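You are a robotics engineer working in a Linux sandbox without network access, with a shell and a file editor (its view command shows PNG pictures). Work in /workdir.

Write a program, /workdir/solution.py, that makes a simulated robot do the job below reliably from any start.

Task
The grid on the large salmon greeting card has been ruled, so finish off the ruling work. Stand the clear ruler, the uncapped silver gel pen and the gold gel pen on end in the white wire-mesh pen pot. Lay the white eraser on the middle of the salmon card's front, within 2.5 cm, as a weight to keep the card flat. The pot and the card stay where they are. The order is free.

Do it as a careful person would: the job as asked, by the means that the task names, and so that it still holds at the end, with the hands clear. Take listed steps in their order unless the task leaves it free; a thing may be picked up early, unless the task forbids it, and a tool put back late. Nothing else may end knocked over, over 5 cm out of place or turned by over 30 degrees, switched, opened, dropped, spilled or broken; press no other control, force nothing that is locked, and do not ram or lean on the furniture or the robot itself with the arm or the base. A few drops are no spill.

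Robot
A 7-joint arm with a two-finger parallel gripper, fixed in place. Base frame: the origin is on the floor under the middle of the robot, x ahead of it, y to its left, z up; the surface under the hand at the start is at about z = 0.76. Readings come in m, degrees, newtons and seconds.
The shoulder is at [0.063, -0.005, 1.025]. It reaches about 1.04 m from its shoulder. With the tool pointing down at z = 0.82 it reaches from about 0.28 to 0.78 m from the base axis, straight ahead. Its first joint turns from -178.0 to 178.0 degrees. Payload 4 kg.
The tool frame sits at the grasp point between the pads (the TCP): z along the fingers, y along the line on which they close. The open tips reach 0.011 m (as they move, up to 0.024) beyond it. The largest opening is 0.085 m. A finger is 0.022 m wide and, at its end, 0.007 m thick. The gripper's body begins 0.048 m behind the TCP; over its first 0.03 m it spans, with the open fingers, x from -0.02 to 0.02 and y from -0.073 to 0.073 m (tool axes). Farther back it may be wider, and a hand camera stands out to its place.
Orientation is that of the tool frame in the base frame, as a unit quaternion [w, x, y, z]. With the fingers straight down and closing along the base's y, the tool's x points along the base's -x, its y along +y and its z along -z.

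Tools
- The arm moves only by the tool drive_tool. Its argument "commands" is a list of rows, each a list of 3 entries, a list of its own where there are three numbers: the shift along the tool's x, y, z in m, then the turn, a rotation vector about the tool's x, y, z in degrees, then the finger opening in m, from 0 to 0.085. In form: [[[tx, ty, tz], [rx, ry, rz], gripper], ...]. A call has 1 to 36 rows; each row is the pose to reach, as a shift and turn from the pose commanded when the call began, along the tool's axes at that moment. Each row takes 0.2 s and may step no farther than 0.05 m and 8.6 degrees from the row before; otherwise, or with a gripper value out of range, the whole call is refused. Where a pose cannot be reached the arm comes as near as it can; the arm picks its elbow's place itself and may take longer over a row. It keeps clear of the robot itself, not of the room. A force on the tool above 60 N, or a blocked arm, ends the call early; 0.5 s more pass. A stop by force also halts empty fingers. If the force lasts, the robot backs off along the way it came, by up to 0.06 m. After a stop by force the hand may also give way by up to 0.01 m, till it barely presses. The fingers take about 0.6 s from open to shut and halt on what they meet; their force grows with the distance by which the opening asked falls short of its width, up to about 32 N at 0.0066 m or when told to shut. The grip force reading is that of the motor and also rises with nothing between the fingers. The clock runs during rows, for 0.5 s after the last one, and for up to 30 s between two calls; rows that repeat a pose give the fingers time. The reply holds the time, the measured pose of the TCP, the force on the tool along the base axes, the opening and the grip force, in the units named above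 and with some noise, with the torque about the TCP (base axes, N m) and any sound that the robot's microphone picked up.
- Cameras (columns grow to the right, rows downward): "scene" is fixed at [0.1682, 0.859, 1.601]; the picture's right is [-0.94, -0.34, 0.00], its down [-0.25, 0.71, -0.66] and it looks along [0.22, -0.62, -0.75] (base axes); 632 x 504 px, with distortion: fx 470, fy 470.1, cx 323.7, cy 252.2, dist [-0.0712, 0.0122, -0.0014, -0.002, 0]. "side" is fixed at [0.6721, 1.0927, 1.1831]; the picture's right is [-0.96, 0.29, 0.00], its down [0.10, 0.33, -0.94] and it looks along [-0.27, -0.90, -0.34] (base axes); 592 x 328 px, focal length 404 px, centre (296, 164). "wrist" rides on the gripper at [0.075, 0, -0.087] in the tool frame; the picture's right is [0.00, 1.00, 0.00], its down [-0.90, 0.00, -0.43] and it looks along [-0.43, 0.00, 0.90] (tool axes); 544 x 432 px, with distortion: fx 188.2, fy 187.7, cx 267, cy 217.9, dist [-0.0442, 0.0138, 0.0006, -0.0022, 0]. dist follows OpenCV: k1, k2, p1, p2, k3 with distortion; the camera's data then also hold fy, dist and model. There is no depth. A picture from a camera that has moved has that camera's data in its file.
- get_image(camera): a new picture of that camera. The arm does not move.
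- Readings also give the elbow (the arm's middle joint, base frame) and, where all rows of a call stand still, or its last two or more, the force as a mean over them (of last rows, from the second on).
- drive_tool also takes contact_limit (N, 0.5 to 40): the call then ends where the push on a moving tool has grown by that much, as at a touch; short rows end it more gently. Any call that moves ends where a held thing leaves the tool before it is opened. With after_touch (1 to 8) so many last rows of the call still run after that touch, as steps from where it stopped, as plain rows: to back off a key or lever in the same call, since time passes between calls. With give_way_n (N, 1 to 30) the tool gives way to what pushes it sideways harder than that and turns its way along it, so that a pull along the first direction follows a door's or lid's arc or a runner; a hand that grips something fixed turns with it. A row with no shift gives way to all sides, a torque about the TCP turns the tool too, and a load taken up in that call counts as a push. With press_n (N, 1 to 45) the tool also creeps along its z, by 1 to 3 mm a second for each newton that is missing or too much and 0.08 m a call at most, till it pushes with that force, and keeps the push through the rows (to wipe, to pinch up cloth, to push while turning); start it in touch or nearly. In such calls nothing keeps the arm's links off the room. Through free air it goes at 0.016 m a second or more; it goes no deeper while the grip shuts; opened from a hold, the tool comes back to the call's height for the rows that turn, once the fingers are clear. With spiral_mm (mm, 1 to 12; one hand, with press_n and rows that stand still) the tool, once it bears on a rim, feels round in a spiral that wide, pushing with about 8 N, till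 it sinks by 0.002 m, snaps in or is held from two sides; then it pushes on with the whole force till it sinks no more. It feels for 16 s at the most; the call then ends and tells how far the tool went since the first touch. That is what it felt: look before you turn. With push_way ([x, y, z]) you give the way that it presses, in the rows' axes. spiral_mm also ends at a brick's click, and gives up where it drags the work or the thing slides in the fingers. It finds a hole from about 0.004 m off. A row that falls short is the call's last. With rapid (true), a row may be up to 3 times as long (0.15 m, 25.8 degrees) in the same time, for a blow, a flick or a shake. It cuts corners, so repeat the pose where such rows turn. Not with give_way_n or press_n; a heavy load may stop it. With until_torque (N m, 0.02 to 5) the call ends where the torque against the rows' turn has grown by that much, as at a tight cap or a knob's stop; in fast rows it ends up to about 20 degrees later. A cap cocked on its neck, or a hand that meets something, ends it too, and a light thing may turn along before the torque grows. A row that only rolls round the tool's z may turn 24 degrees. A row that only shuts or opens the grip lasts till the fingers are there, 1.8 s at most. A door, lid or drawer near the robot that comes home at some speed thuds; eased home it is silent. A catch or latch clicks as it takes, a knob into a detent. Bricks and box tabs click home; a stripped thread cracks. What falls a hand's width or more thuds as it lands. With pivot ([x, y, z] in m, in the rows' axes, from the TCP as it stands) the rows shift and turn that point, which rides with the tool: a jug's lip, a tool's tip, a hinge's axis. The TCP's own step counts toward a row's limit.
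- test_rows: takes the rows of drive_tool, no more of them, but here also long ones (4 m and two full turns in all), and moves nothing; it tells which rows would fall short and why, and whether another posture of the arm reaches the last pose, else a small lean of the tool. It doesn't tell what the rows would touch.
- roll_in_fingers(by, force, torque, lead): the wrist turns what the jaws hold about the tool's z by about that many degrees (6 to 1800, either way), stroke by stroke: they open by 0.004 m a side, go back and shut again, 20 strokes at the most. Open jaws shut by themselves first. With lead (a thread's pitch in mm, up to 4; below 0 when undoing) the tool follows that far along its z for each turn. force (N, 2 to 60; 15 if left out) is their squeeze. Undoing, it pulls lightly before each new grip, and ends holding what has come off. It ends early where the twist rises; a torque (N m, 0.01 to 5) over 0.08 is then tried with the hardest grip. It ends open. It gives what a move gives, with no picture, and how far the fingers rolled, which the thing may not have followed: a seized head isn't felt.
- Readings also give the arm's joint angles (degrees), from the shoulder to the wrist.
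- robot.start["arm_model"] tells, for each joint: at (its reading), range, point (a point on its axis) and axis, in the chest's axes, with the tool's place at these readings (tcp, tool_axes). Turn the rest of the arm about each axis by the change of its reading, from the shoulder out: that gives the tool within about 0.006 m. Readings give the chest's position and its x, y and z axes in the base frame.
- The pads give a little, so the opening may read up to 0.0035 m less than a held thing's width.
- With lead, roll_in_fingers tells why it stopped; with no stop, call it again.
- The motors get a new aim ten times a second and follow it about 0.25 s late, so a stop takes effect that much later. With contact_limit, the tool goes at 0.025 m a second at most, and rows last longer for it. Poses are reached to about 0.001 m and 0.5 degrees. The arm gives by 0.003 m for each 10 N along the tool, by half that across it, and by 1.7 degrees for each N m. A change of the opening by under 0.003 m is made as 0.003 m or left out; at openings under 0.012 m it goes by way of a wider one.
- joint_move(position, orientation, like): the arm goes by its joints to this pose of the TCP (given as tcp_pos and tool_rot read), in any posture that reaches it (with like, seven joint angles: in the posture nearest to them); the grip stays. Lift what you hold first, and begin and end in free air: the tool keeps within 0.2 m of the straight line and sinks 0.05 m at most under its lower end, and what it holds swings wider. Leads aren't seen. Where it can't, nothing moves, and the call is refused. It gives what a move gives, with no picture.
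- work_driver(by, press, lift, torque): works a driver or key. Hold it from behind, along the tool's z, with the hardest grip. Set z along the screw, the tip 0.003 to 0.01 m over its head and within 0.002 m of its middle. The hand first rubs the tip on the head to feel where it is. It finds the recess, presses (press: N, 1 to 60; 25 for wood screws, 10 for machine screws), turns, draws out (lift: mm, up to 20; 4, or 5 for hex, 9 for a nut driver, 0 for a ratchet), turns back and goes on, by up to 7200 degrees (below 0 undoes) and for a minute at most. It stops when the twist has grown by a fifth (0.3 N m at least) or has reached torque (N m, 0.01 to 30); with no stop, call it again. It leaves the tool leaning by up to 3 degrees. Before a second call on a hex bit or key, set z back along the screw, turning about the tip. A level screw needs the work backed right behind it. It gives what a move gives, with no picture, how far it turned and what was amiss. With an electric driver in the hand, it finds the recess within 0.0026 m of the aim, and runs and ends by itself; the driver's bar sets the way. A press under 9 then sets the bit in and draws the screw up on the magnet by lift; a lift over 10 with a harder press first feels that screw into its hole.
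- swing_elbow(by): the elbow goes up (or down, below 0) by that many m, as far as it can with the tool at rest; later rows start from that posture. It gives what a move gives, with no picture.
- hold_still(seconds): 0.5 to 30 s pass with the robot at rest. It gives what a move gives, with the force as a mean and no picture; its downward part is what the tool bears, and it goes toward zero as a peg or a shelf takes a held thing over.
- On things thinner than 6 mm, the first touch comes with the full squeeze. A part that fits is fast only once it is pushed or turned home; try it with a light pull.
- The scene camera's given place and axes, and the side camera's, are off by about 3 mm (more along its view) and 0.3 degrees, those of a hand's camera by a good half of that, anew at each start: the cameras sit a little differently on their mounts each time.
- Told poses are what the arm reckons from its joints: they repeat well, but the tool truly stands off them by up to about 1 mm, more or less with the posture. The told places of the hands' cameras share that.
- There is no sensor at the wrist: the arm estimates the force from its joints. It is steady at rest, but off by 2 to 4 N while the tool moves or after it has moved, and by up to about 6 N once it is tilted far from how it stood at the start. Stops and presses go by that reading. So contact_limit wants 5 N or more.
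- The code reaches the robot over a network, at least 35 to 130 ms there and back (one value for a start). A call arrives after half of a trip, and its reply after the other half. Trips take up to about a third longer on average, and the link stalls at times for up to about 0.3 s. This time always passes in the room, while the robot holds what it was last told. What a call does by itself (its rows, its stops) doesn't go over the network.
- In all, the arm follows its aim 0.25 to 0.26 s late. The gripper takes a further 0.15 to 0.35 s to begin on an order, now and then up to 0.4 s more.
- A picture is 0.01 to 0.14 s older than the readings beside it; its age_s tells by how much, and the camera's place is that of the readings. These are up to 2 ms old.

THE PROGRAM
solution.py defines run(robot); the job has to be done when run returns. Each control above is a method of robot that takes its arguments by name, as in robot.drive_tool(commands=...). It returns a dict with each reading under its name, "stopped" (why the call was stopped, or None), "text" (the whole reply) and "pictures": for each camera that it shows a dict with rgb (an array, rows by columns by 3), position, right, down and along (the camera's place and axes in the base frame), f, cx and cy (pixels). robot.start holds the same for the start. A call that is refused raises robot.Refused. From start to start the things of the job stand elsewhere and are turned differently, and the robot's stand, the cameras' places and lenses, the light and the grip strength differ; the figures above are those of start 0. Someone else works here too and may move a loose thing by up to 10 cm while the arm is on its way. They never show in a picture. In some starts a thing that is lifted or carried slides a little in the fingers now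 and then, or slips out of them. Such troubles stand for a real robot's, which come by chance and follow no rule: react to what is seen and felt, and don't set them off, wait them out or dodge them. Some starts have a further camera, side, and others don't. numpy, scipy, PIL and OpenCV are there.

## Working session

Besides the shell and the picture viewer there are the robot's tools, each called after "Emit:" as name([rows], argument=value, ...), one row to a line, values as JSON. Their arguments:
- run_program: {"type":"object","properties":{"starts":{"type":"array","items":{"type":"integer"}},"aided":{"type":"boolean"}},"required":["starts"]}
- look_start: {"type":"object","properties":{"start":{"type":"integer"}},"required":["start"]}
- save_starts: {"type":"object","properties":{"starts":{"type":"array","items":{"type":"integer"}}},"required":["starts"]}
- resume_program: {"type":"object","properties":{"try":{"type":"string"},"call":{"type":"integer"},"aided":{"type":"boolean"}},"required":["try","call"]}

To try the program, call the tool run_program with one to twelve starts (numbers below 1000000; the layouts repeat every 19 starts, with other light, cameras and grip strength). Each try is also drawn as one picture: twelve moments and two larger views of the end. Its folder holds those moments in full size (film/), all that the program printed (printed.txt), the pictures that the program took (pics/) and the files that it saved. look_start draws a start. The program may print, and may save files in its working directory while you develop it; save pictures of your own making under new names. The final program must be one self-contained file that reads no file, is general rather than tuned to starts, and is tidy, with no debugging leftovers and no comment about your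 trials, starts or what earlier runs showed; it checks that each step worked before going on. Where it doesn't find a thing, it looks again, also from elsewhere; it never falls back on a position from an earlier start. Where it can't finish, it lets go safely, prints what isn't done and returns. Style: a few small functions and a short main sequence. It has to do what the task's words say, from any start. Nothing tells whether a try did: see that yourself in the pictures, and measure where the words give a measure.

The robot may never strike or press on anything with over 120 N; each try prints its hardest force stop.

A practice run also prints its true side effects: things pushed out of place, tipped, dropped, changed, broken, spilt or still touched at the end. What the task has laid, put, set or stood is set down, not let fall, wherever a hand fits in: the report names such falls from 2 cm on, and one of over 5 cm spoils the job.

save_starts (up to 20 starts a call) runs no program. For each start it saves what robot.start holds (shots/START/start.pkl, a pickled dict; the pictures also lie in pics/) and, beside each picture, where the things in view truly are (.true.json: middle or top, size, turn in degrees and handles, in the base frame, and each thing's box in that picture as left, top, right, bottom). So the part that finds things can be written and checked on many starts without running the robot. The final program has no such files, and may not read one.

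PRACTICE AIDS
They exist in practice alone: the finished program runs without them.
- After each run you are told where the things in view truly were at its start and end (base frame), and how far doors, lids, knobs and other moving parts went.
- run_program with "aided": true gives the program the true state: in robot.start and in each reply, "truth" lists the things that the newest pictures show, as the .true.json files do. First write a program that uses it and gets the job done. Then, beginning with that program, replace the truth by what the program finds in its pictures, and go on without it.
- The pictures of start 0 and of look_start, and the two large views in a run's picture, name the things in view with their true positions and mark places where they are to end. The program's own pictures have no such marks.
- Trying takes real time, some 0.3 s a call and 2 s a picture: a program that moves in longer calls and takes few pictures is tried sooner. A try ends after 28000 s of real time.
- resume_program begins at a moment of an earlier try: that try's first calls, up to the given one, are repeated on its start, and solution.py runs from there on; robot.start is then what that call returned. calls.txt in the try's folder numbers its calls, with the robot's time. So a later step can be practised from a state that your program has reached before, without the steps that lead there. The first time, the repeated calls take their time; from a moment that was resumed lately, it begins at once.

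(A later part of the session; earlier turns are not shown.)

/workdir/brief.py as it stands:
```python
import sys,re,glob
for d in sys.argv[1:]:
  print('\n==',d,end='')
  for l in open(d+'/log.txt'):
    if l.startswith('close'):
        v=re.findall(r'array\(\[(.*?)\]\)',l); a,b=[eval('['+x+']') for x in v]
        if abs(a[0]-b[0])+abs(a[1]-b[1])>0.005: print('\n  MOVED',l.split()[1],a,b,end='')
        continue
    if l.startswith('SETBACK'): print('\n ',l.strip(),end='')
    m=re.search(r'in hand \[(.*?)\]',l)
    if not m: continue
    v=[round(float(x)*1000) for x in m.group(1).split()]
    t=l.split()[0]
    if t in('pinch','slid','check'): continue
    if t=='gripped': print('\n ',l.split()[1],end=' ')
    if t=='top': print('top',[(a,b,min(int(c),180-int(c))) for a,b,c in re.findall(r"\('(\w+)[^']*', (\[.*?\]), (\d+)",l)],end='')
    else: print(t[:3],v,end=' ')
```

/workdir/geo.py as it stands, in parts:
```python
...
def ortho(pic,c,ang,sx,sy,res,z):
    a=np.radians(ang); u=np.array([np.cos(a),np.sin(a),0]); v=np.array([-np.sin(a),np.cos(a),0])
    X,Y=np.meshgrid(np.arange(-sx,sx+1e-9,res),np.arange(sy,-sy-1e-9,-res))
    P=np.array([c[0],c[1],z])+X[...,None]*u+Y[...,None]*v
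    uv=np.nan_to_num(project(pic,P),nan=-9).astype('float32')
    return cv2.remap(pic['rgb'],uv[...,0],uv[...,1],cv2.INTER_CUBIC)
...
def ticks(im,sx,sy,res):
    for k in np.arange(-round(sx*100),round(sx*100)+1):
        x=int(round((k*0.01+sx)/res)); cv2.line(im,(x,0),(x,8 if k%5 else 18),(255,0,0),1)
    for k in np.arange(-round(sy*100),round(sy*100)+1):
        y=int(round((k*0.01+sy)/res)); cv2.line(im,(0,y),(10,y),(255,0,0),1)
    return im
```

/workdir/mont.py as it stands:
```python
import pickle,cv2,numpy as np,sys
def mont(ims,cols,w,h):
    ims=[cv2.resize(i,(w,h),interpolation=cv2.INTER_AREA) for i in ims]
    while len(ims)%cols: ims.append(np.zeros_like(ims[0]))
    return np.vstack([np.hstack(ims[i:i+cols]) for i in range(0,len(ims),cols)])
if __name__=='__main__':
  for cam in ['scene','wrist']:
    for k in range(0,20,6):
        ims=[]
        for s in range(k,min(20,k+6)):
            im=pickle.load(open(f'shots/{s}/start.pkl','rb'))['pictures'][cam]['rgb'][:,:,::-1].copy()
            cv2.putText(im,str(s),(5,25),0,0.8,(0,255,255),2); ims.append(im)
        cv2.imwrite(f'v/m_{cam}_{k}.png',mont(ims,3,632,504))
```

Emit:
run_program(starts=[5,6,8,10,11,12,17], aided=true)

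```text
start 5: the program ran to its end; ended at 240 s after 131 calls; force stops 0; side effects: none; picture: runs/013_start5/film.png
truly, at the start (base frame, m): clear ruler middle [0.271, 0.339, 0.761], turned 90.0 degrees; pen pot middle [0.316, 0.022, 0.809], turned -167.0 degrees; silver gel pen middle [0.38, 0.28, 0.764], turned -90.0 degrees; gold gel pen middle [0.38, 0.45, 0.765], turned -90.0 degrees; eraser middle [0.375, 0.552, 0.766], turned -90.0 degrees; card front top [0.721, 0.35, 0.767], turned -90.0 degrees; gold pen cap middle [0.433, 0.449, 0.766], turned -90.0 degrees
truly, at the end (base frame, m): clear ruler middle [0.329, -0.008, 0.869], turned 111.0 degrees; pen pot middle [0.317, 0.021, 0.809], turned -167.0 degrees; silver gel pen middle [0.307, 0.039, 0.831], turned -129.0 degrees; gold gel pen middle [0.324, 0.023, 0.825], turned -153.0 degrees; eraser middle [0.721, 0.349, 0.767], turned -152.0 degrees; card front top [0.722, 0.35, 0.761], turned -90.0 degrees; gold pen cap middle [0.353, 0.018, 0.87], turned -153.0 degrees; red paint pan middle [0.49, -0.05, 0.766], turned -90.0 degrees; blue paint pan middle [0.498, -0.103, 0.766], turned -90.0 degrees; blue note card middle [0.522, 0.045, 0.76], turned -85.0 degrees; green paint pan middle [0.487, -0.175, 0.766], turned -90.0 degrees; art brush middle [0.55, -0.11, 0.765], turned 86.0 degrees; glue stick cap middle [0.645, 0.025, 0.835], turned -90.0 degrees; green note card middle [0.53, 0.155, 0.76], turned -107.0 degrees; glue stick middle [0.645, 0.025, 0.801], turned -90.0 degrees; brush water cup middle [0.61, -0.198, 0.803], turned -90.0 degrees
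truly, parts that move: heat tool switch slides from 0 (shut) to 13 (open) mm: 0 at the start, 0 to 0 on the way, 0 at the end; card cover turns from 0 (shut) to 178 (open) degrees: 4.9 at the start, -0 to 4.9 on the way, 0.4 at the end

start 6: the program ran to its end; ended at 226 s after 130 calls; force stops 0; side effects: none; picture: runs/013_start6/film.png
truly, at the start (base frame, m): clear ruler middle [0.322, 0.48, 0.761], turned -13.0 degrees; pen pot middle [0.344, 0.051, 0.809], turned -33.0 degrees; silver gel pen middle [0.43, 0.23, 0.764], turned -90.0 degrees; gold gel pen middle [0.43, 0.4, 0.765], turned -90.0 degrees; eraser middle [0.49, 0.528, 0.766], turned -90.0 degrees; card front top [0.771, 0.3, 0.767], turned -90.0 degrees; gold pen cap middle [0.483, 0.399, 0.766], turned -90.0 degrees
truly, at the end (base frame, m): clear ruler middle [0.362, 0.022, 0.866], turned 120.0 degrees; pen pot middle [0.344, 0.051, 0.809], turned -33.0 degrees; silver gel pen middle [0.341, 0.065, 0.823], turned -25.0 degrees; gold gel pen middle [0.348, 0.057, 0.825], turned -158.0 degrees; eraser middle [0.77, 0.301, 0.767], turned -157.0 degrees; card front top [0.772, 0.3, 0.761], turned -90.0 degrees; gold pen cap middle [0.364, 0.082, 0.869], turned -158.0 degrees; red paint pan middle [0.54, -0.1, 0.766], turned -90.0 degrees; blue note card middle [0.572, -0.005, 0.76], turned -85.0 degrees; green note card middle [0.58, 0.105, 0.76], turned -107.0 degrees; blue paint pan middle [0.548, -0.153, 0.766], turned -90.0 degrees; glue stick cap middle [0.695, -0.025, 0.835], turned -90.0 degrees; art brush middle [0.6, -0.16, 0.765], turned 86.0 degrees; green paint pan middle [0.537, -0.225, 0.766], turned -90.0 degrees; glue stick middle [0.695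, -0.025, 0.801], turned -90.0 degrees
truly, parts that move: heat tool switch slides from 0 (shut) to 13 (open) mm: 0 at the start, 0 to 0 on the way, 0 at the end; card cover turns from 0 (shut) to 178 (open) degrees: 4.9 at the start, -0 to 4.9 on the way, 0.4 at the end; embossing press lever turns from 0 (shut) to 50 (open) degrees: -0 at the start, -0 to -0 on the way, -0 at the end

start 8: the program ran to its end; ended at 222 s after 130 calls; force stops 0; side effects: none; picture: runs/013_start8/film.png
truly, at the start (base frame, m): clear ruler middle [0.423, 0.365, 0.761], turned 26.0 degrees; pen pot middle [0.322, 0.202, 0.809], turned -145.0 degrees; silver gel pen middle [0.43, 0.28, 0.764], turned -90.0 degrees; gold gel pen middle [0.43, 0.45, 0.765], turned -90.0 degrees; eraser middle [0.456, 0.579, 0.766], turned -90.0 degrees; card front top [0.771, 0.351, 0.767], turned -90.0 degrees
truly, at the end (base frame, m): clear ruler middle [0.349, 0.184, 0.869], turned 143.0 degrees; pen pot middle [0.324, 0.202, 0.809], turned -146.0 degrees; silver gel pen middle [0.304, 0.203, 0.83], turned -100.0 degrees; gold gel pen middle [0.33, 0.206, 0.825], turned -92.0 degrees; eraser middle [0.77, 0.352, 0.767], turned -154.0 degrees; card front top [0.772, 0.35, 0.761], turned -90.0 degrees; gold pen cap middle [0.356, 0.221, 0.87], turned -92.0 degrees; green note card middle [0.58, 0.155, 0.76], turned -107.0 degrees; blue note card middle [0.572, 0.045, 0.76], turned -85.0 degrees; red paint pan middle [0.54, -0.05, 0.766], turned -90.0 degrees; glue stick cap middle [0.695, 0.025, 0.835], turned -90.0 degrees; blue paint pan middle [0.548, -0.103, 0.766], turned -90.0 degrees; glue stick middle [0.695, 0.025, 0.801], turned -90.0 degrees
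truly, parts that move: heat tool switch slides from 0 (shut) to 13 (open) mm: 0 at the start, 0 to 0 on the way, 0 at the end; card cover turns from 0 (shut) to 178 (open) degrees: 4.9 at the start, -0 to 4.9 on the way, 0.4 at the end; embossing press lever turns from 0 (shut) to 50 (open) degrees: -0 at the start, -0 to -0 on the way, -0 at the end

start 10: the program ran to its end; ended at 238 s after 138 calls; force stops 0; side effects: none; picture: runs/013_start10/film.png
truly, at the start (base frame, m): clear ruler middle [0.373, 0.34, 0.761], turned -4.0 degrees; pen pot middle [0.312, 0.088, 0.809], turned -152.0 degrees; silver gel pen middle [0.38, 0.23, 0.764], turned -90.0 degrees; gold gel pen middle [0.38, 0.4, 0.765], turned -90.0 degrees; eraser middle [0.436, 0.532, 0.766], turned -90.0 degrees; card front top [0.721, 0.301, 0.767], turned -90.0 degrees; gold pen cap middle [0.433, 0.399, 0.766], turned -90.0 degrees; green note card middle [0.53, 0.105, 0.76], turned -107.0 degrees; white note card middle [0.525, 0.5, 0.76], turned -76.0 degrees
truly, at the end (base frame, m): clear ruler middle [0.329, 0.06, 0.868], turned 120.0 degrees; pen pot middle [0.312, 0.088, 0.809], turned -152.0 degrees; silver gel pen middle [0.309, 0.112, 0.833], turned -111.0 degrees; gold gel pen middle [0.319, 0.091, 0.825], turned -140.0 degrees; eraser middle [0.721, 0.301, 0.767], turned -156.0 degrees; card front top [0.722, 0.3, 0.761], turned -90.0 degrees; gold pen cap middle [0.347, 0.09, 0.868], turned -143.0 degrees; blue note card middle [0.522, -0.005, 0.76], turned -85.0 degrees; green note card middle [0.53, 0.105, 0.76], turned -107.0 degrees; red paint pan middle [0.49, -0.1, 0.766], turned -90.0 degrees; glue stick cap middle [0.645,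 -0.025, 0.835], turned -90.0 degrees; blue paint pan middle [0.498, -0.153, 0.766], turned -90.0 degrees; glue stick middle [0.645, -0.025, 0.801], turned -90.0 degrees; art brush middle [0.55, -0.16, 0.765], turned 86.0 degrees; green paint pan middle [0.487, -0.225, 0.766], turned -90.0 degrees; grey pen cap middle [0.671, 0.116, 0.765], turned 60.0 degrees
truly, parts that move: heat tool switch slides from 0 (shut) to 13 (open) mm: 0 at the start, 0 to 0 on the way, 0 at the end; card cover turns from 0 (shut) to 178 (open) degrees: 4.9 at the start, -0 to 4.9 on the way, 0.4 at the end; embossing press lever turns from 0 (shut) to 50 (open) degrees: -0 at the start, -0 to -0 on the way, -0 at the end; green ink pad lid turns from 0 (shut) to 115 (open) degrees: -0 at the start, -0 to -0 on the way, -0 at the end

start 11: the program ran to its end; ended at 243 s after 132 calls; force stops 0; side effects: none; picture: runs/013_start11/film.png
truly, at the start (base frame, m): clear ruler middle [0.313, 0.247, 0.761], turned -170.0 degrees; pen pot middle [0.404, 0.076, 0.809], turned -141.0 degrees; silver gel pen middle [0.38, 0.18, 0.764], turned -90.0 degrees; gold gel pen middle [0.38, 0.35, 0.765], turned -90.0 degrees; eraser middle [0.375, 0.459, 0.766], turned -90.0 degrees; card front top [0.721, 0.25, 0.767], turned -90.0 degrees; green note card middle [0.53, 0.055, 0.76], turned -107.0 degrees; glue stick cap middle [0.645, -0.075, 0.835], turned -90.0 degrees; blue note card middle [0.522, -0.055, 0.76], turned -85.0 degrees; glue stick middle [0.645, -0.075, 0.801], turned -90.0 degrees; grey pen cap middle [0.671, 0.066, 0.765], turned 60.0 degrees; white card offcut middle [0.695, 0.085, 0.76], turned -15.0 degrees; red paint pan middle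 [0.49, -0.15, 0.766], turned -90.0 degrees; gold pen cap middle [0.433, 0.349, 0.766], turned -90.0 degrees; blue paint pan middle [0.498, -0.203, 0.766], turned -90.0 degrees; art brush middle [0.55, -0.21, 0.765], turned 86.0 degrees
truly, at the end (base frame, m): clear ruler middle [0.49, -0.051, 0.761], turned 124.0 degrees; pen pot middle [0.4, 0.079, 0.809], turned -143.0 degrees; silver gel pen middle [0.396, 0.085, 0.822], turned 61.0 degrees; gold gel pen middle [0.407, 0.076, 0.825], turned -93.0 degrees; eraser middle [0.721, 0.251, 0.767], turned -159.0 degrees; card front top [0.722, 0.25, 0.761], turned -90.0 degrees; gold pen cap middle [0.435, 0.074, 0.867], turned -99.0 degrees; green note card middle [0.53, 0.055, 0.76], turned -107.0 degrees; blue note card middle [0.523, -0.056, 0.76], turned -84.0 degrees; glue stick cap middle [0.645, -0.075, 0.835], turned -90.0 degrees; red paint pan middle [0.49, -0.15, 0.766], turned -90.0 degrees; glue stick middle [0.645, -0.075, 0.801], turned -90.0 degrees; grey pen cap middle [0.671, 0.066, 0.765], turned 60.0 degrees; blue paint pan middle [0.498, -0.203, 0.766], turned -90.0 degrees; art brush middle [0.55, -0.21, 0.765], turned 86.0 degrees; white card offcut middle [0.695, 0.085, 0.76], turned -15.0 degrees
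truly, parts that move: card cover turns from 0 (shut) to 178 (open) degrees: 4.9 at the start, -0 to 4.9 on the way, 0.4 at the end; embossing press lever turns from 0 (shut) to 50 (open) degrees: -0 at the start, -0 to -0 on the way, -0 at the end

start 12: the program ran to its end; ended at 240 s after 132 calls; force stops 0; side effects: none; picture: runs/013_start12/film.png
truly, at the start (base frame, m): clear ruler middle [0.308, 0.357, 0.761], turned -3.0 degrees; pen pot middle [0.232, 0.209, 0.809], turned 16.0 degrees; silver gel pen middle [0.38, 0.28, 0.764], turned -90.0 degrees; gold gel pen middle [0.38, 0.45, 0.765], turned -90.0 degrees; eraser middle [0.403, 0.552, 0.766], turned -90.0 degrees; card front top [0.721, 0.35, 0.767], turned -90.0 degrees
truly, at the end (base frame, m): clear ruler middle [0.256, 0.186, 0.869], turned 136.0 degrees; pen pot middle [0.232, 0.209, 0.809], turned 16.0 degrees; silver gel pen middle [0.218, 0.214, 0.826], turned 178.0 degrees; gold gel pen middle [0.237, 0.214, 0.825], turned -120.0 degrees; eraser middle [0.719, 0.351, 0.767], turned -152.0 degrees; card front top [0.722, 0.35, 0.761], turned -90.0 degrees; gold pen cap middle [0.264, 0.226, 0.87], turned -120.0 degrees; green note card middle [0.53, 0.155, 0.76], turned -107.0 degrees; blue note card middle [0.522, 0.045, 0.76], turned -85.0 degrees; red paint pan middle [0.49, -0.05, 0.766], turned -90.0 degrees
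truly, parts that move: heat tool switch slides from 0 (shut) to 13 (open) mm: 0 at the start, 0 to 0 on the way, 0 at the end; card cover turns from 0 (shut) to 178 (open) degrees: 4.9 at the start, -0 to 4.9 on the way, 0.4 at the end; embossing press lever turns from 0 (shut) to 50 (open) degrees: -0 at the start, -0 to -0 on the way, -0 at the end

start 17: the program ran to its end; ended at 249 s after 133 calls; force stops 0; side effects: none; picture: runs/013_start17/film.png
truly, at the start (base frame, m): clear ruler middle [0.279, 0.378, 0.761], turned -96.0 degrees; pen pot middle [0.467, 0.264, 0.809], turned -173.0 degrees; silver gel pen middle [0.43, 0.18, 0.764], turned -90.0 degrees; gold gel pen middle [0.43, 0.35, 0.765], turned -90.0 degrees; eraser middle [0.496, 0.478, 0.766], turned -90.0 degrees; card front top [0.771, 0.25, 0.767], turned -90.0 degrees
truly, at the end (base frame, m): clear ruler middle [0.495, 0.25, 0.869], turned -27.0 degrees; pen pot middle [0.466, 0.264, 0.809], turned -173.0 degrees; silver gel pen middle [0.458, 0.276, 0.823], turned 84.0 degrees; gold gel pen middle [0.48, 0.275, 0.832], turned 72.0 degrees; eraser middle [0.772, 0.25, 0.767], turned -160.0 degrees; card front top [0.772, 0.25, 0.761], turned -90.0 degrees; gold pen cap middle [0.46, 0.264, 0.786], turned 76.0 degrees; green note card middle [0.58, 0.055, 0.76], turned -107.0 degrees; white note card middle [0.57, 0.45, 0.76], turned -77.0 degrees; rubber stamp middle [0.685, 0.44, 0.793], turned -66.0 degrees; card cover middle [0.771, 0.25, 0.761], turned to 0.4 degrees (shut 0.0, open 178.0); salmon greeting card middle [0.77, 0.25, 0.76], turned -90.0 degrees; grey pen cap middle [0.721, 0.066, 0.765], turned 60.0 degrees; white card offcut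 middle [0.745, 0.085, 0.76], turned -15.0 degrees; blue note card middle [0.572, -0.055, 0.76], turned -85.0 degrees; glue stick cap middle [0.695, -0.075, 0.835], turned -90.0 degrees
truly, parts that move: card cover turns from 0 (shut) to 178 (open) degrees: 4.9 at the start, -0 to 4.9 on the way, 0.4 at the end; embossing press lever turns from 0 (shut) to 50 (open) degrees: -0 at the start, -0 to -0 on the way, -0 at the end
```

```bash
cd /workdir && python3 brief.py runs/013_*
```

```text
== runs/013_start10
  MOVED eraser [0.436, 0.532] [0.414, 0.59]
  MOVED eraser [0.414, 0.59] [0.407, 0.61]
  eraser gri [-2, 0, 22] car [-2, 0, 22] dow [-2, 0, 22] 
  silver gri [47, 0, 33] lif [48, 0, 33] pot [48, 0, 32] upr [47, -1, 33] sea [46, -2, 33] top [('silver', '[0.294, 0.102, 0.831]', 21), ('pen', '[0.312, 0.088, 0.809]', 0)]
  gold gri [56, 0, 34] lif [57, 0, 33] pot [57, 0, 33] upr [56, 1, 34] sea [55, 0, 32] top [('silver', '[0.309, 0.112, 0.833]', 16), ('gold', '[0.319, 0.091, 0.825]', 34), ('pen', '[0.312, 0.088, 0.809]', 0)]
  clear gri [69, 0, 35] lif [70, 0, 34] pot [69, -1, 34] upr [69, -1, 35] sea [69, -1, 35] top [('silver', '[0.309, 0.112, 0.833]', 16), ('gold', '[0.319, 0.091, 0.825]', 34), ('clear', '[0.329, 0.06, 0.868]', 81), ('pen', '[0.312, 0.088, 0.809]', 0)]
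== runs/013_start11
  eraser gri [-2, 0, 21] car [-2, 0, 20] dow [-2, 0, 21] 
  silver gri [54, 0, 34] lif [55, 1, 33] pot [54, 1, 34] upr [54, 1, 33] sea [55, 0, 33] top [('silver', '[0.4, 0.083, 0.822]', 35), ('pen', '[0.404, 0.076, 0.809]', 0)]
  gold gri [56, 1, 33] lif [57, 1, 32] pot [57, 1, 33] upr [57, 1, 32] sea [56, 0, 33] top [('silver', '[0.398, 0.086, 0.822]', 35), ('gold', '[0.408, 0.076, 0.825]', 34), ('pen', '[0.401, 0.077, 0.809]', 0)]
  clear gri [67, 0, 36] lif [68, 0, 36] pot [63, 1, 47] upr [62, 0, 48] sea [62, 1, 47] top [('silver', '[0.396, 0.085, 0.822]', 35), ('gold', '[0.407, 0.076, 0.825]', 34), ('clear', '[0.49, -0.051, 0.761]', 0), ('pen', '[0.4, 0.079, 0.809]', 0)]
== runs/013_start12
  eraser gri [-2, 0, 22] car [-2, 0, 22] dow [-2, -1, 22] 
  silver gri [47, 0, 30] lif [48, -1, 31] pot [48, -1, 31] upr [47, -1, 31] sea [47, 0, 31] top [('silver', '[0.211, 0.219, 0.832]', 21), ('pen', '[0.232, 0.209, 0.809]', 0)]
  gold gri [56, 1, 33] lif [56, 1, 32] pot [56, 1, 32] upr [57, 1, 32] sea [56, 1, 33] top [('silver', '[0.218, 0.214, 0.826]', 32), ('gold', '[0.237, 0.214, 0.825]', 34), ('pen', '[0.232, 0.209, 0.809]', 0)]
  clear gri [68, 0, 35] lif [67, 0, 34] pot [67, 0, 35] upr [68, 1, 34] sea [68, 0, 35] top [('silver', '[0.218, 0.214, 0.826]', 32), ('gold', '[0.237, 0.214, 0.825]', 34), ('clear', '[0.256, 0.186, 0.869]', 84), ('pen', '[0.232, 0.209, 0.809]', 0)]
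== runs/013_start17
  eraser gri [-1, 0, 22] car [-1, 1, 23] dow [-1, 0, 22] 
  silver gri [54, 0, 34] lif [54, 0, 34] pot [54, 0, 35] upr [54, 0, 34] sea [55, 0, 33] top [('silver', '[0.46, 0.269, 0.822]', 35), ('pen', '[0.467, 0.264, 0.809]', 0)]
  gold gri [49, 0, 47] lif [49, 1, 46] pot [49, 1, 47] upr [50, 0, 47] sea [49, 0, 48] top [('silver', '[0.457, 0.276, 0.823]', 33), ('gold', '[0.479, 0.275, 0.832]', 27), ('pen', '[0.465, 0.264, 0.809]', 0)]
  clear gri [68, 0, 35] lif [68, 0, 34] pot [68, 1, 35] upr [68, 0, 34] sea [68, 0, 34] top [('silver', '[0.458, 0.276, 0.823]', 33), ('gold', '[0.48, 0.275, 0.832]', 27), ('clear', '[0.495, 0.25, 0.869]', 84), ('pen', '[0.466, 0.264, 0.809]', 0)]
== runs/013_start5
  eraser gri [-1, -1, 22] car [-1, 0, 24] dow [-1, 0, 24] 
  silver gri [46, 0, 32] lif [47, -1, 32] pot [46, -2, 34] upr [46, -1, 35] sea [45, -1, 34] top [('silver', '[0.303, 0.04, 0.831]', 22), ('pen', '[0.316, 0.022, 0.809]', 0)]
  gold gri [56, 0, 33] lif [57, 1, 32] pot [56, 0, 32] upr [56, 0, 33] sea [55, 0, 33] top [('silver', '[0.315, 0.045, 0.832]', 20), ('gold', '[0.323, 0.025, 0.825]', 34), ('pen', '[0.316, 0.022, 0.809]', 0)]
  clear gri [68, 0, 34] lif [68, 0, 35] pot [67, 0, 37] upr [67, 0, 37] sea [71, 0, 38] top [('silver', '[0.307, 0.039, 0.831]', 23), ('gold', '[0.324, 0.023, 0.825]', 34), ('clear', '[0.329, -0.008, 0.869]', 86), ('pen', '[0.317, 0.021, 0.809]', 0)]
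== runs/013_start6
  eraser gri [-2, -1, 22] car [-4, -2, 24] dow [-4, -2, 24] 
  silver gri [54, -1, 34] lif [55, -1, 34] pot [56, 1, 34] upr [55, 0, 34] sea [56, 0, 34] top [('silver', '[0.342, 0.059, 0.822]', 35), ('pen', '[0.344, 0.051, 0.809]', 0)]
  gold gri [58, 1, 33] lif [52, 2, 54] pot [51, 2, 55] upr [51, 2, 53] sea [51, 1, 53] top [('silver', '[0.342, 0.061, 0.822]', 35), ('gold', '[0.351, 0.058, 0.826]', 33), ('pen', '[0.344, 0.051, 0.809]', 0)]
  clear gri [67, -1, 34] lif [67, 0, 34] pot [69, 1, 35] upr [68, 0, 33] sea [68, 0, 35] top [('silver', '[0.341, 0.065, 0.823]', 33), ('gold', '[0.348, 0.057, 0.825]', 34), ('clear', '[0.362, 0.022, 0.866]', 76), ('pen', '[0.344, 0.051, 0.809]', 0)]
== runs/013_start8
  eraser gri [-2, 0, 22] car [-2, 0, 22] dow [-2, -1, 22] 
  silver gri [47, 0, 33] lif [46, -1, 33] pot [47, 1, 32] upr [46, 0, 33] sea [46, -1, 32] top [('silver', '[0.301, 0.211, 0.832]', 21), ('pen', '[0.322, 0.202, 0.809]', 0)]
  gold gri [57, 1, 33] lif [57, 1, 33] pot [56, 0, 32] upr [56, 1, 33] sea [56, 1, 33] top [('silver', '[0.302, 0.203, 0.83]', 24), ('gold', '[0.328, 0.207, 0.825]', 34), ('pen', '[0.322, 0.202, 0.809]', 0)]
  clear gri [68, 0, 35] lif [68, 0, 35] pot [67, 0, 35] upr [68, 0, 39] sea [72, 1, 39] top [('silver', '[0.304, 0.203, 0.83]', 24), ('gold', '[0.33, 0.206, 0.825]', 34), ('clear', '[0.349, 0.184, 0.869]', 87), ('pen', '[0.324, 0.202, 0.809]', 0)]
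```

```bash
cd /workdir && cat > pick.py <<'E'
import pickle,cv2,numpy as np,sys,glob
from mont import mont
cols=int(sys.argv[1]); ims=[]
for g in sys.argv[2:]:
    for f in sorted(glob.glob(g)):
        x=pickle.load(open(f,'rb')); im=x['pic']['rgb'][:,:,::-1].copy()
        cv2.putText(im,f[5:-4].replace('_wrist',''),(5,425),0,0.6,(0,255,255),2); ims.append(im)
cv2.imwrite('v/a.png',mont(ims,cols,544,432)); print(len(ims))
E
python3 pick.py 4 'runs/013_*/p02*' 'runs/012_start[12347]/p02*'
```

```text
12
```

View /workdir/v/a.png

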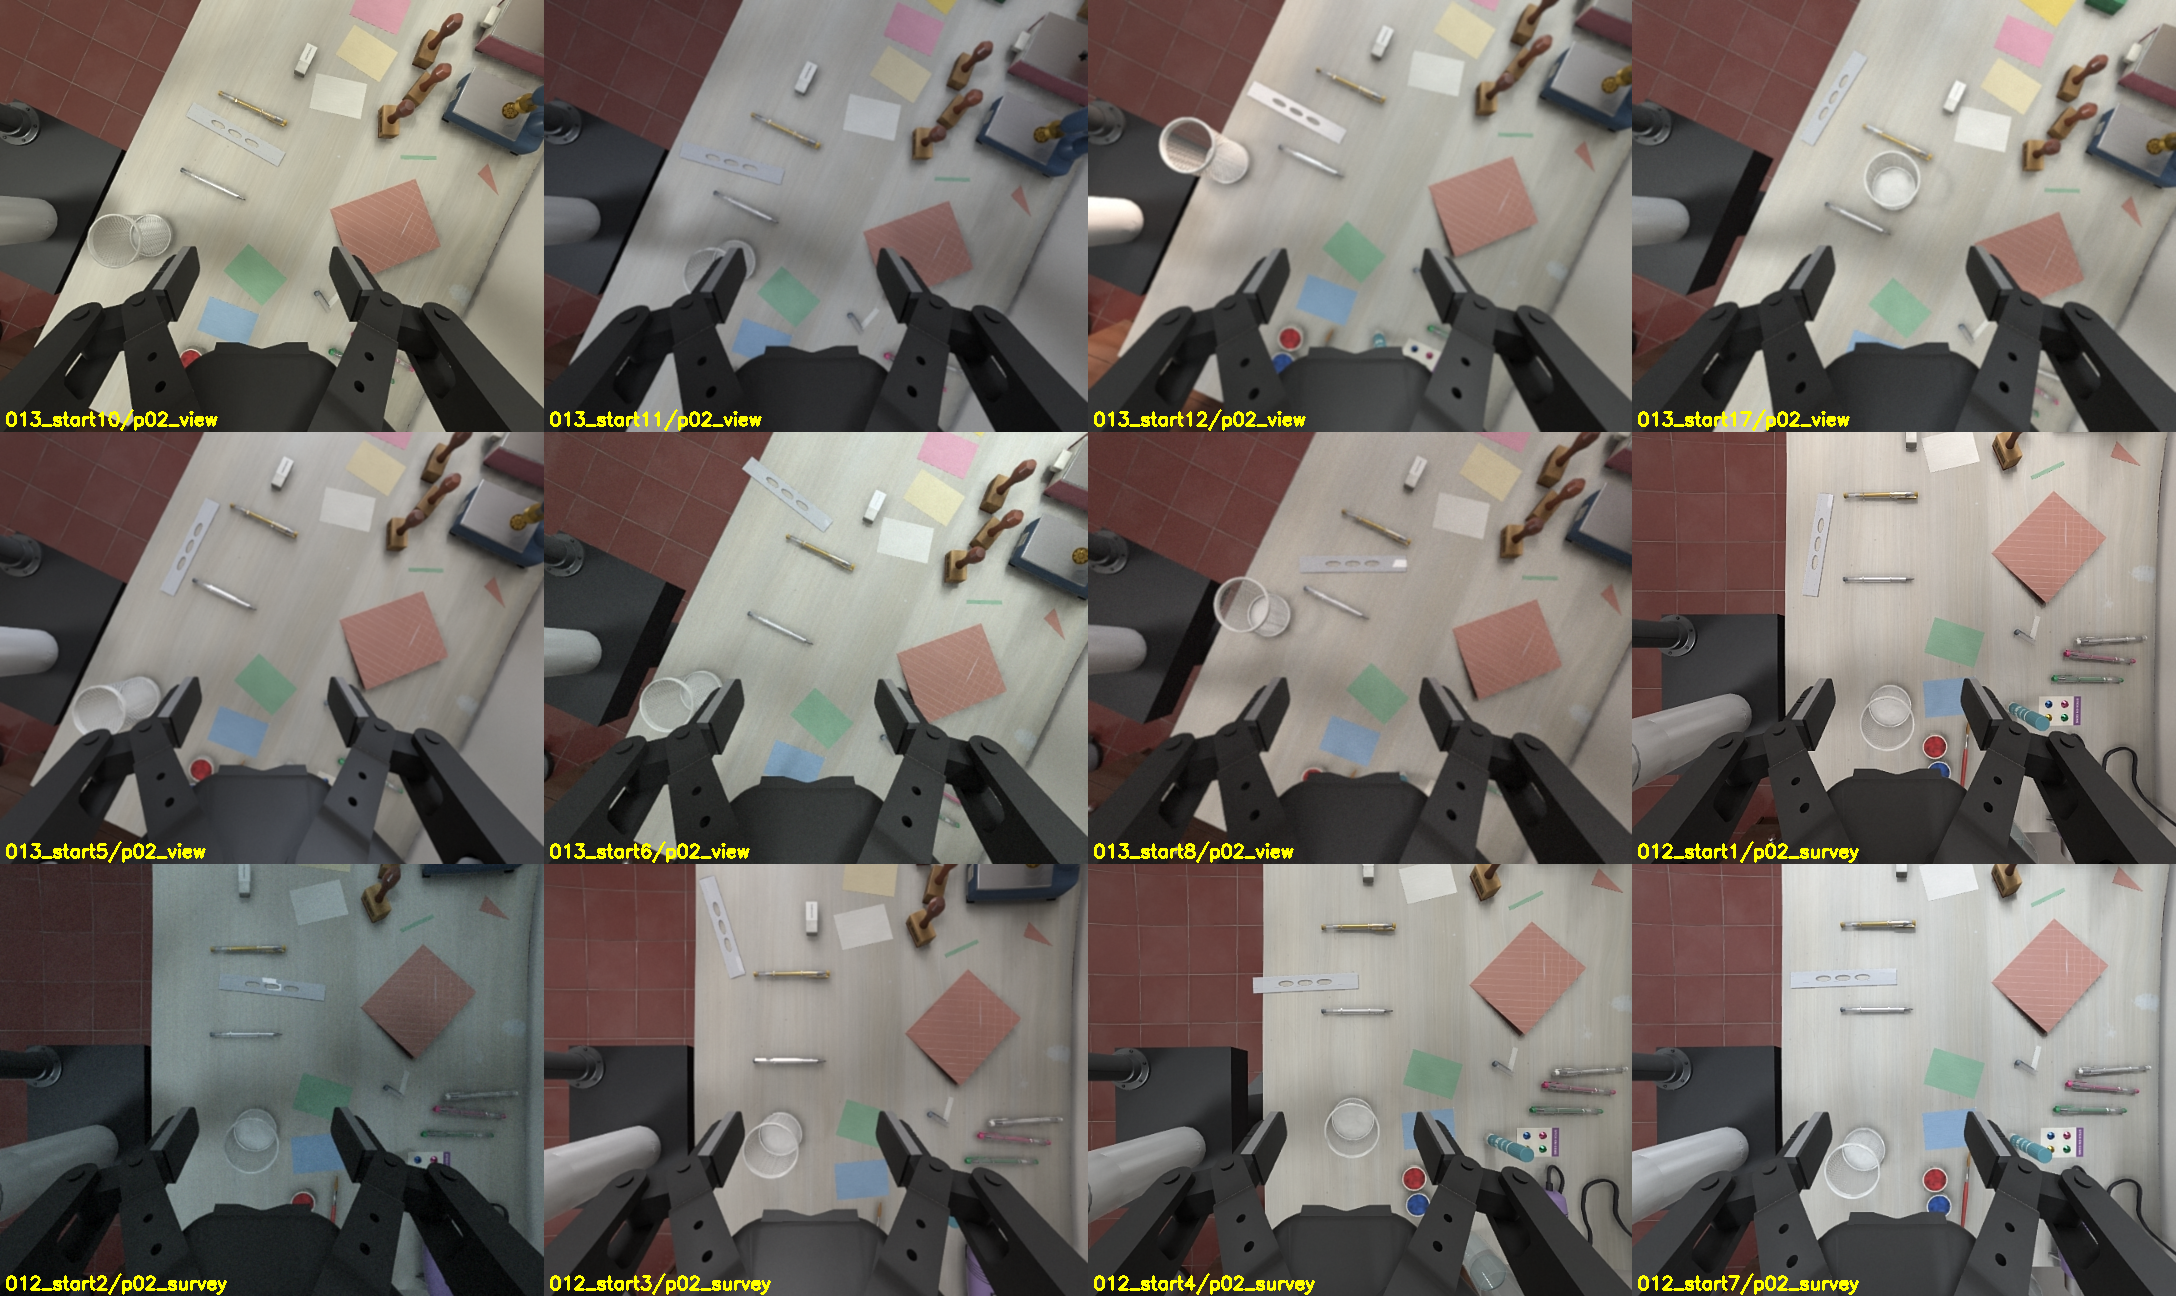

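```bash
cd /workdir && python3 pick.py 4 'runs/013_start6/*_close_*' 'runs/013_start6/*_pot_*' 'runs/013_start6/*_upright_[sg]*' 'runs/013_start6/*_seated_[g]*' 'runs/013_start6/*_top_[gc]*' 'runs/013_start6/*_card_*' 'runs/013_start6/*_check_*' 'runs/013_start6/*_lifted_g*'
```

```text
16
```

View /workdir/v/a.png

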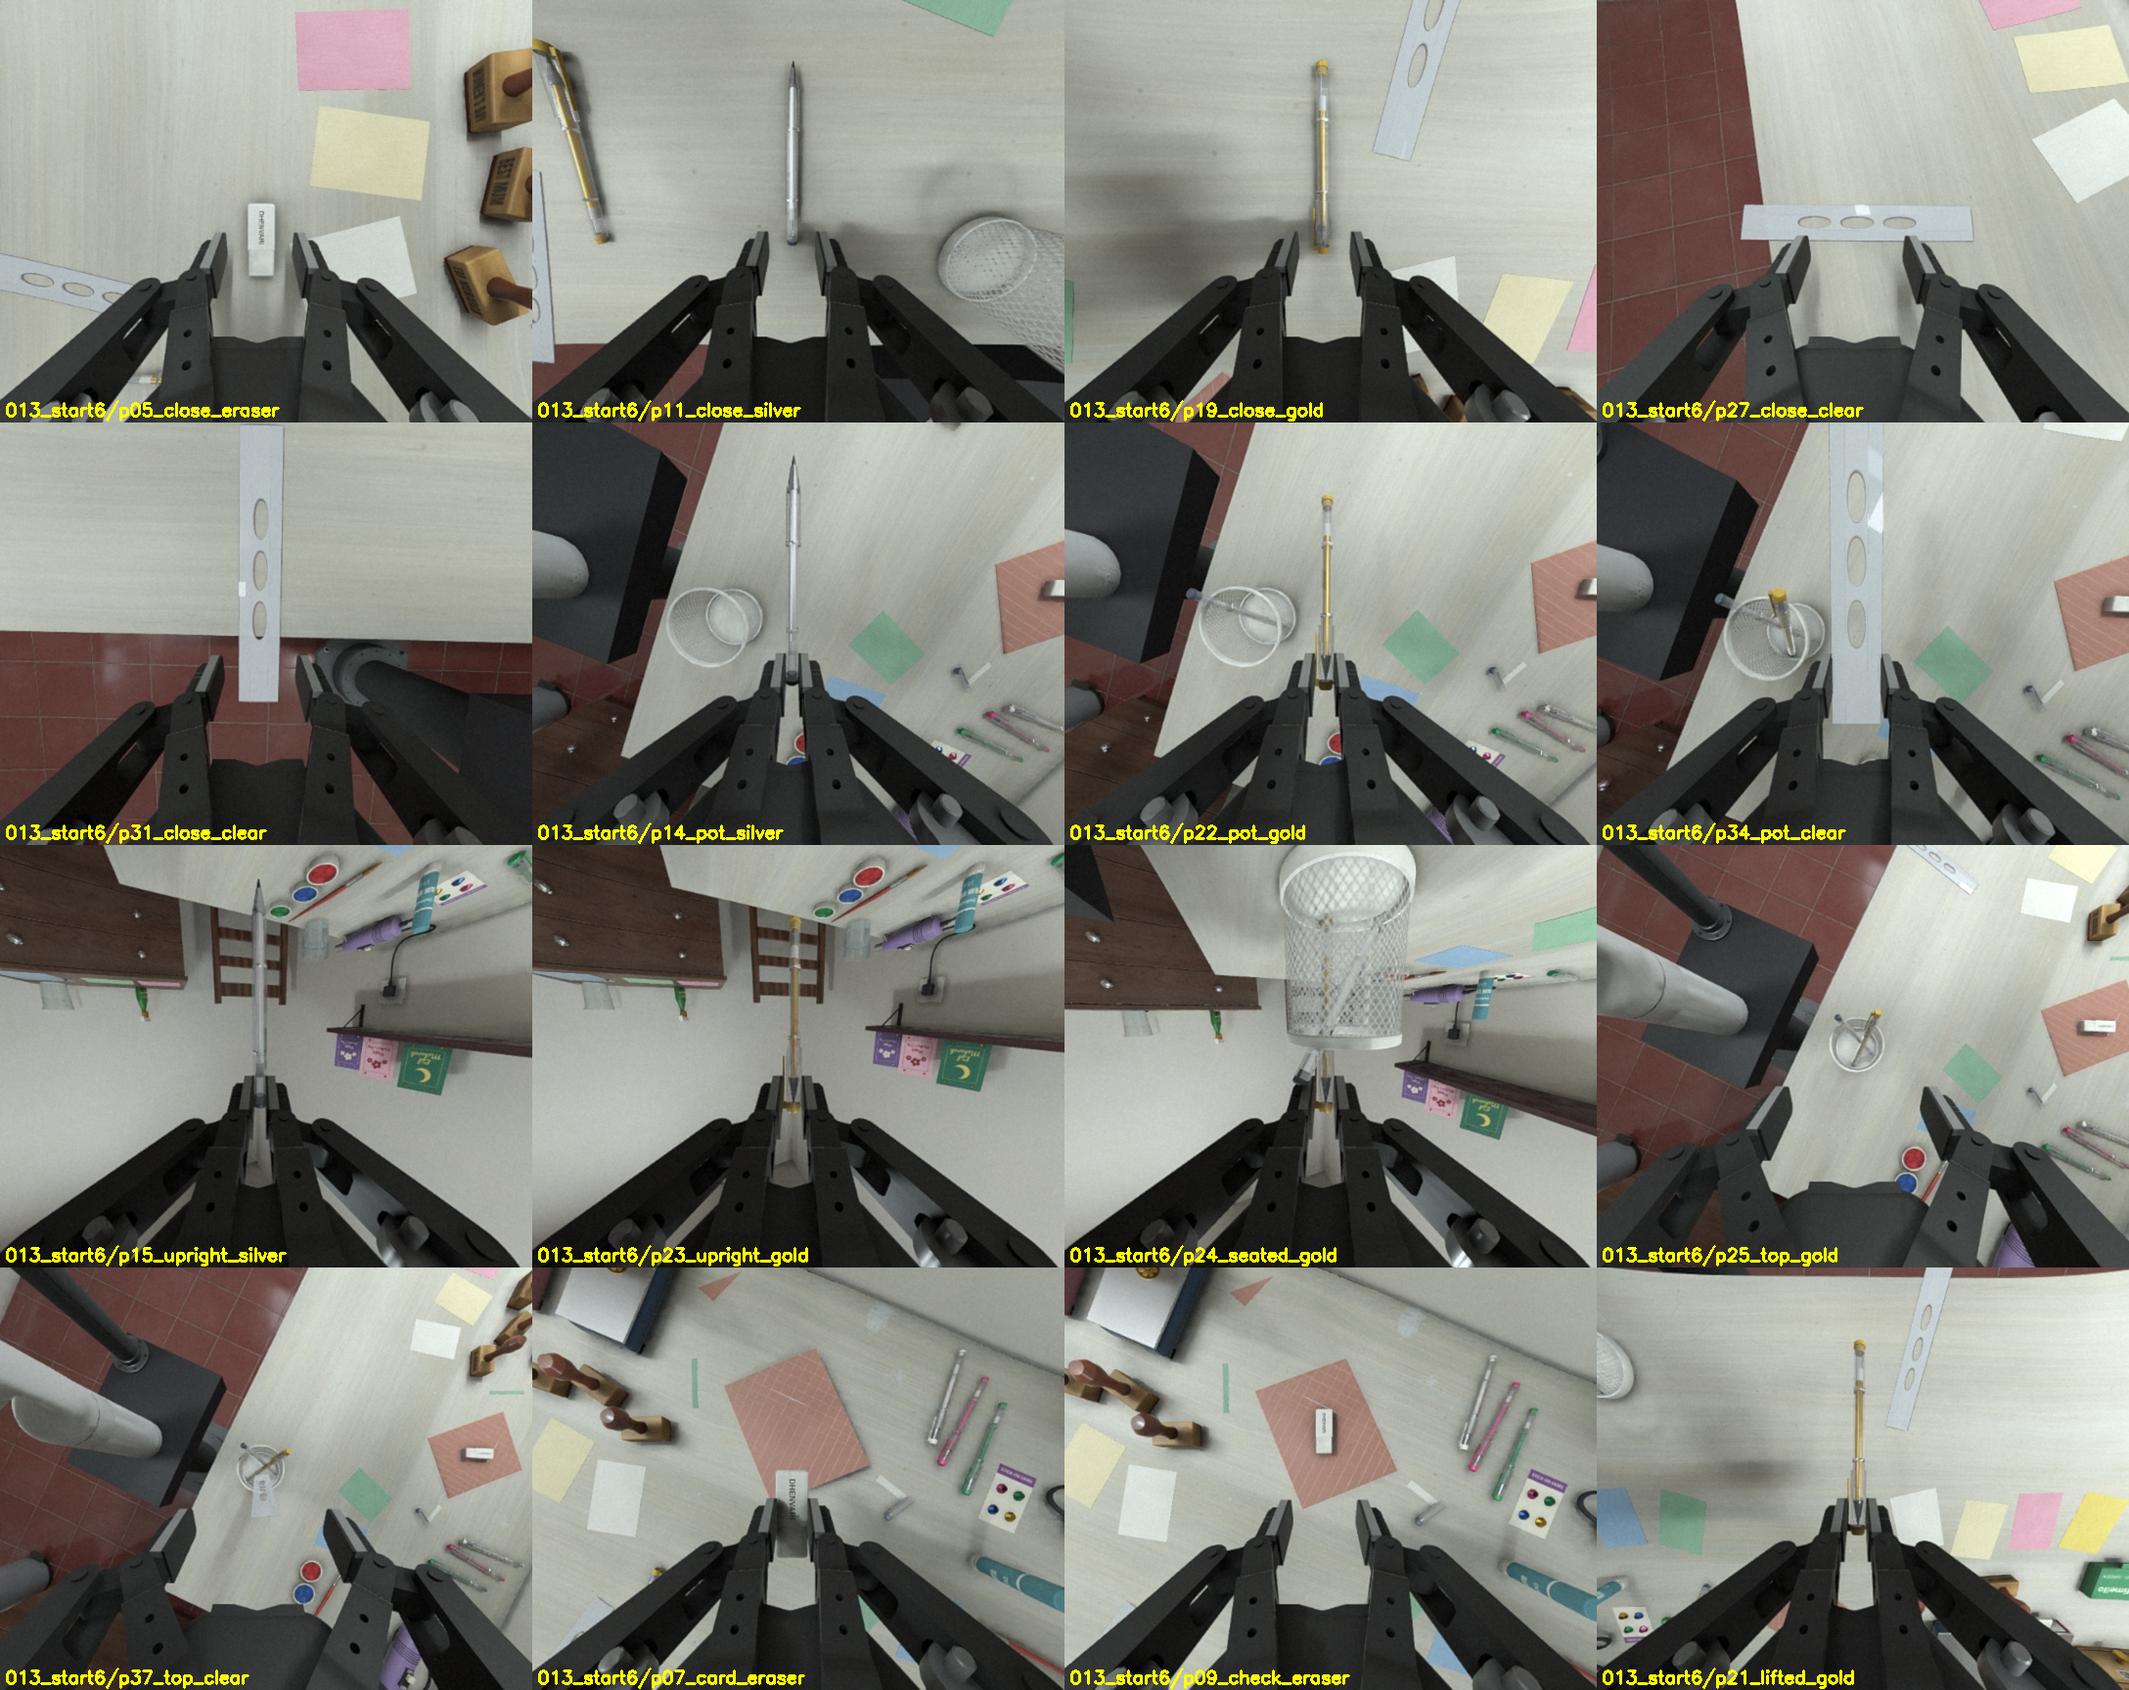

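```bash
cd /workdir && cat > data.py <<'E'
import pickle,glob,numpy as np
NAMES={'eraser':'eraser','silver':'silver gel pen','gold':'gold gel pen','clear':'clear ruler'}
def load(g):
    for f in sorted(glob.glob(g)):
        x=pickle.load(open(f,'rb')); x['f']=f; yield x
def true(x,name):
    t=x['truth'][name]; c=np.array(t['centre'][:2]); a=t['yaw']+(90 if 'pen' in name else 0)
    if 'pen' in name: a=(a+90)%180-90
    if name.startswith('gold'): c=c+0.0045*np.array([np.cos(np.radians(a)),np.sin(np.radians(a))])
    return c,a
E
cat > avg.py <<'E'
from data import *; from geo import *
rows=[]
for k,z in (('eraser',0.772),('silver',0.7645),('gold',0.765),('clear',0.761)):
    ims=[]
    for x in load(f'runs/01[23]_*/*close_{k}*'):
        c,a=true(x,NAMES[k])
        if k=='clear' and x['angles'][1]<-30: continue
        ims.append(ortho(x['pic'],c,a,0.115,0.028,0.0004,z))
    m=np.mean([i/np.median(i[:10].reshape(-1,3),0)*180 for i in ims],0).clip(0,255).astype('uint8')
    rows.append(np.hstack([ticks(m,0.115,0.028,0.0004)]+[ims[i].copy() for i in (1,3)])); rows.append(np.hstack([ims[i] for i in (5,7,9)]))
cv2.imwrite('v/a.png',np.vstack(rows)[:,:,::-1])
E
python3 avg.py
```

```text
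(no output)
```

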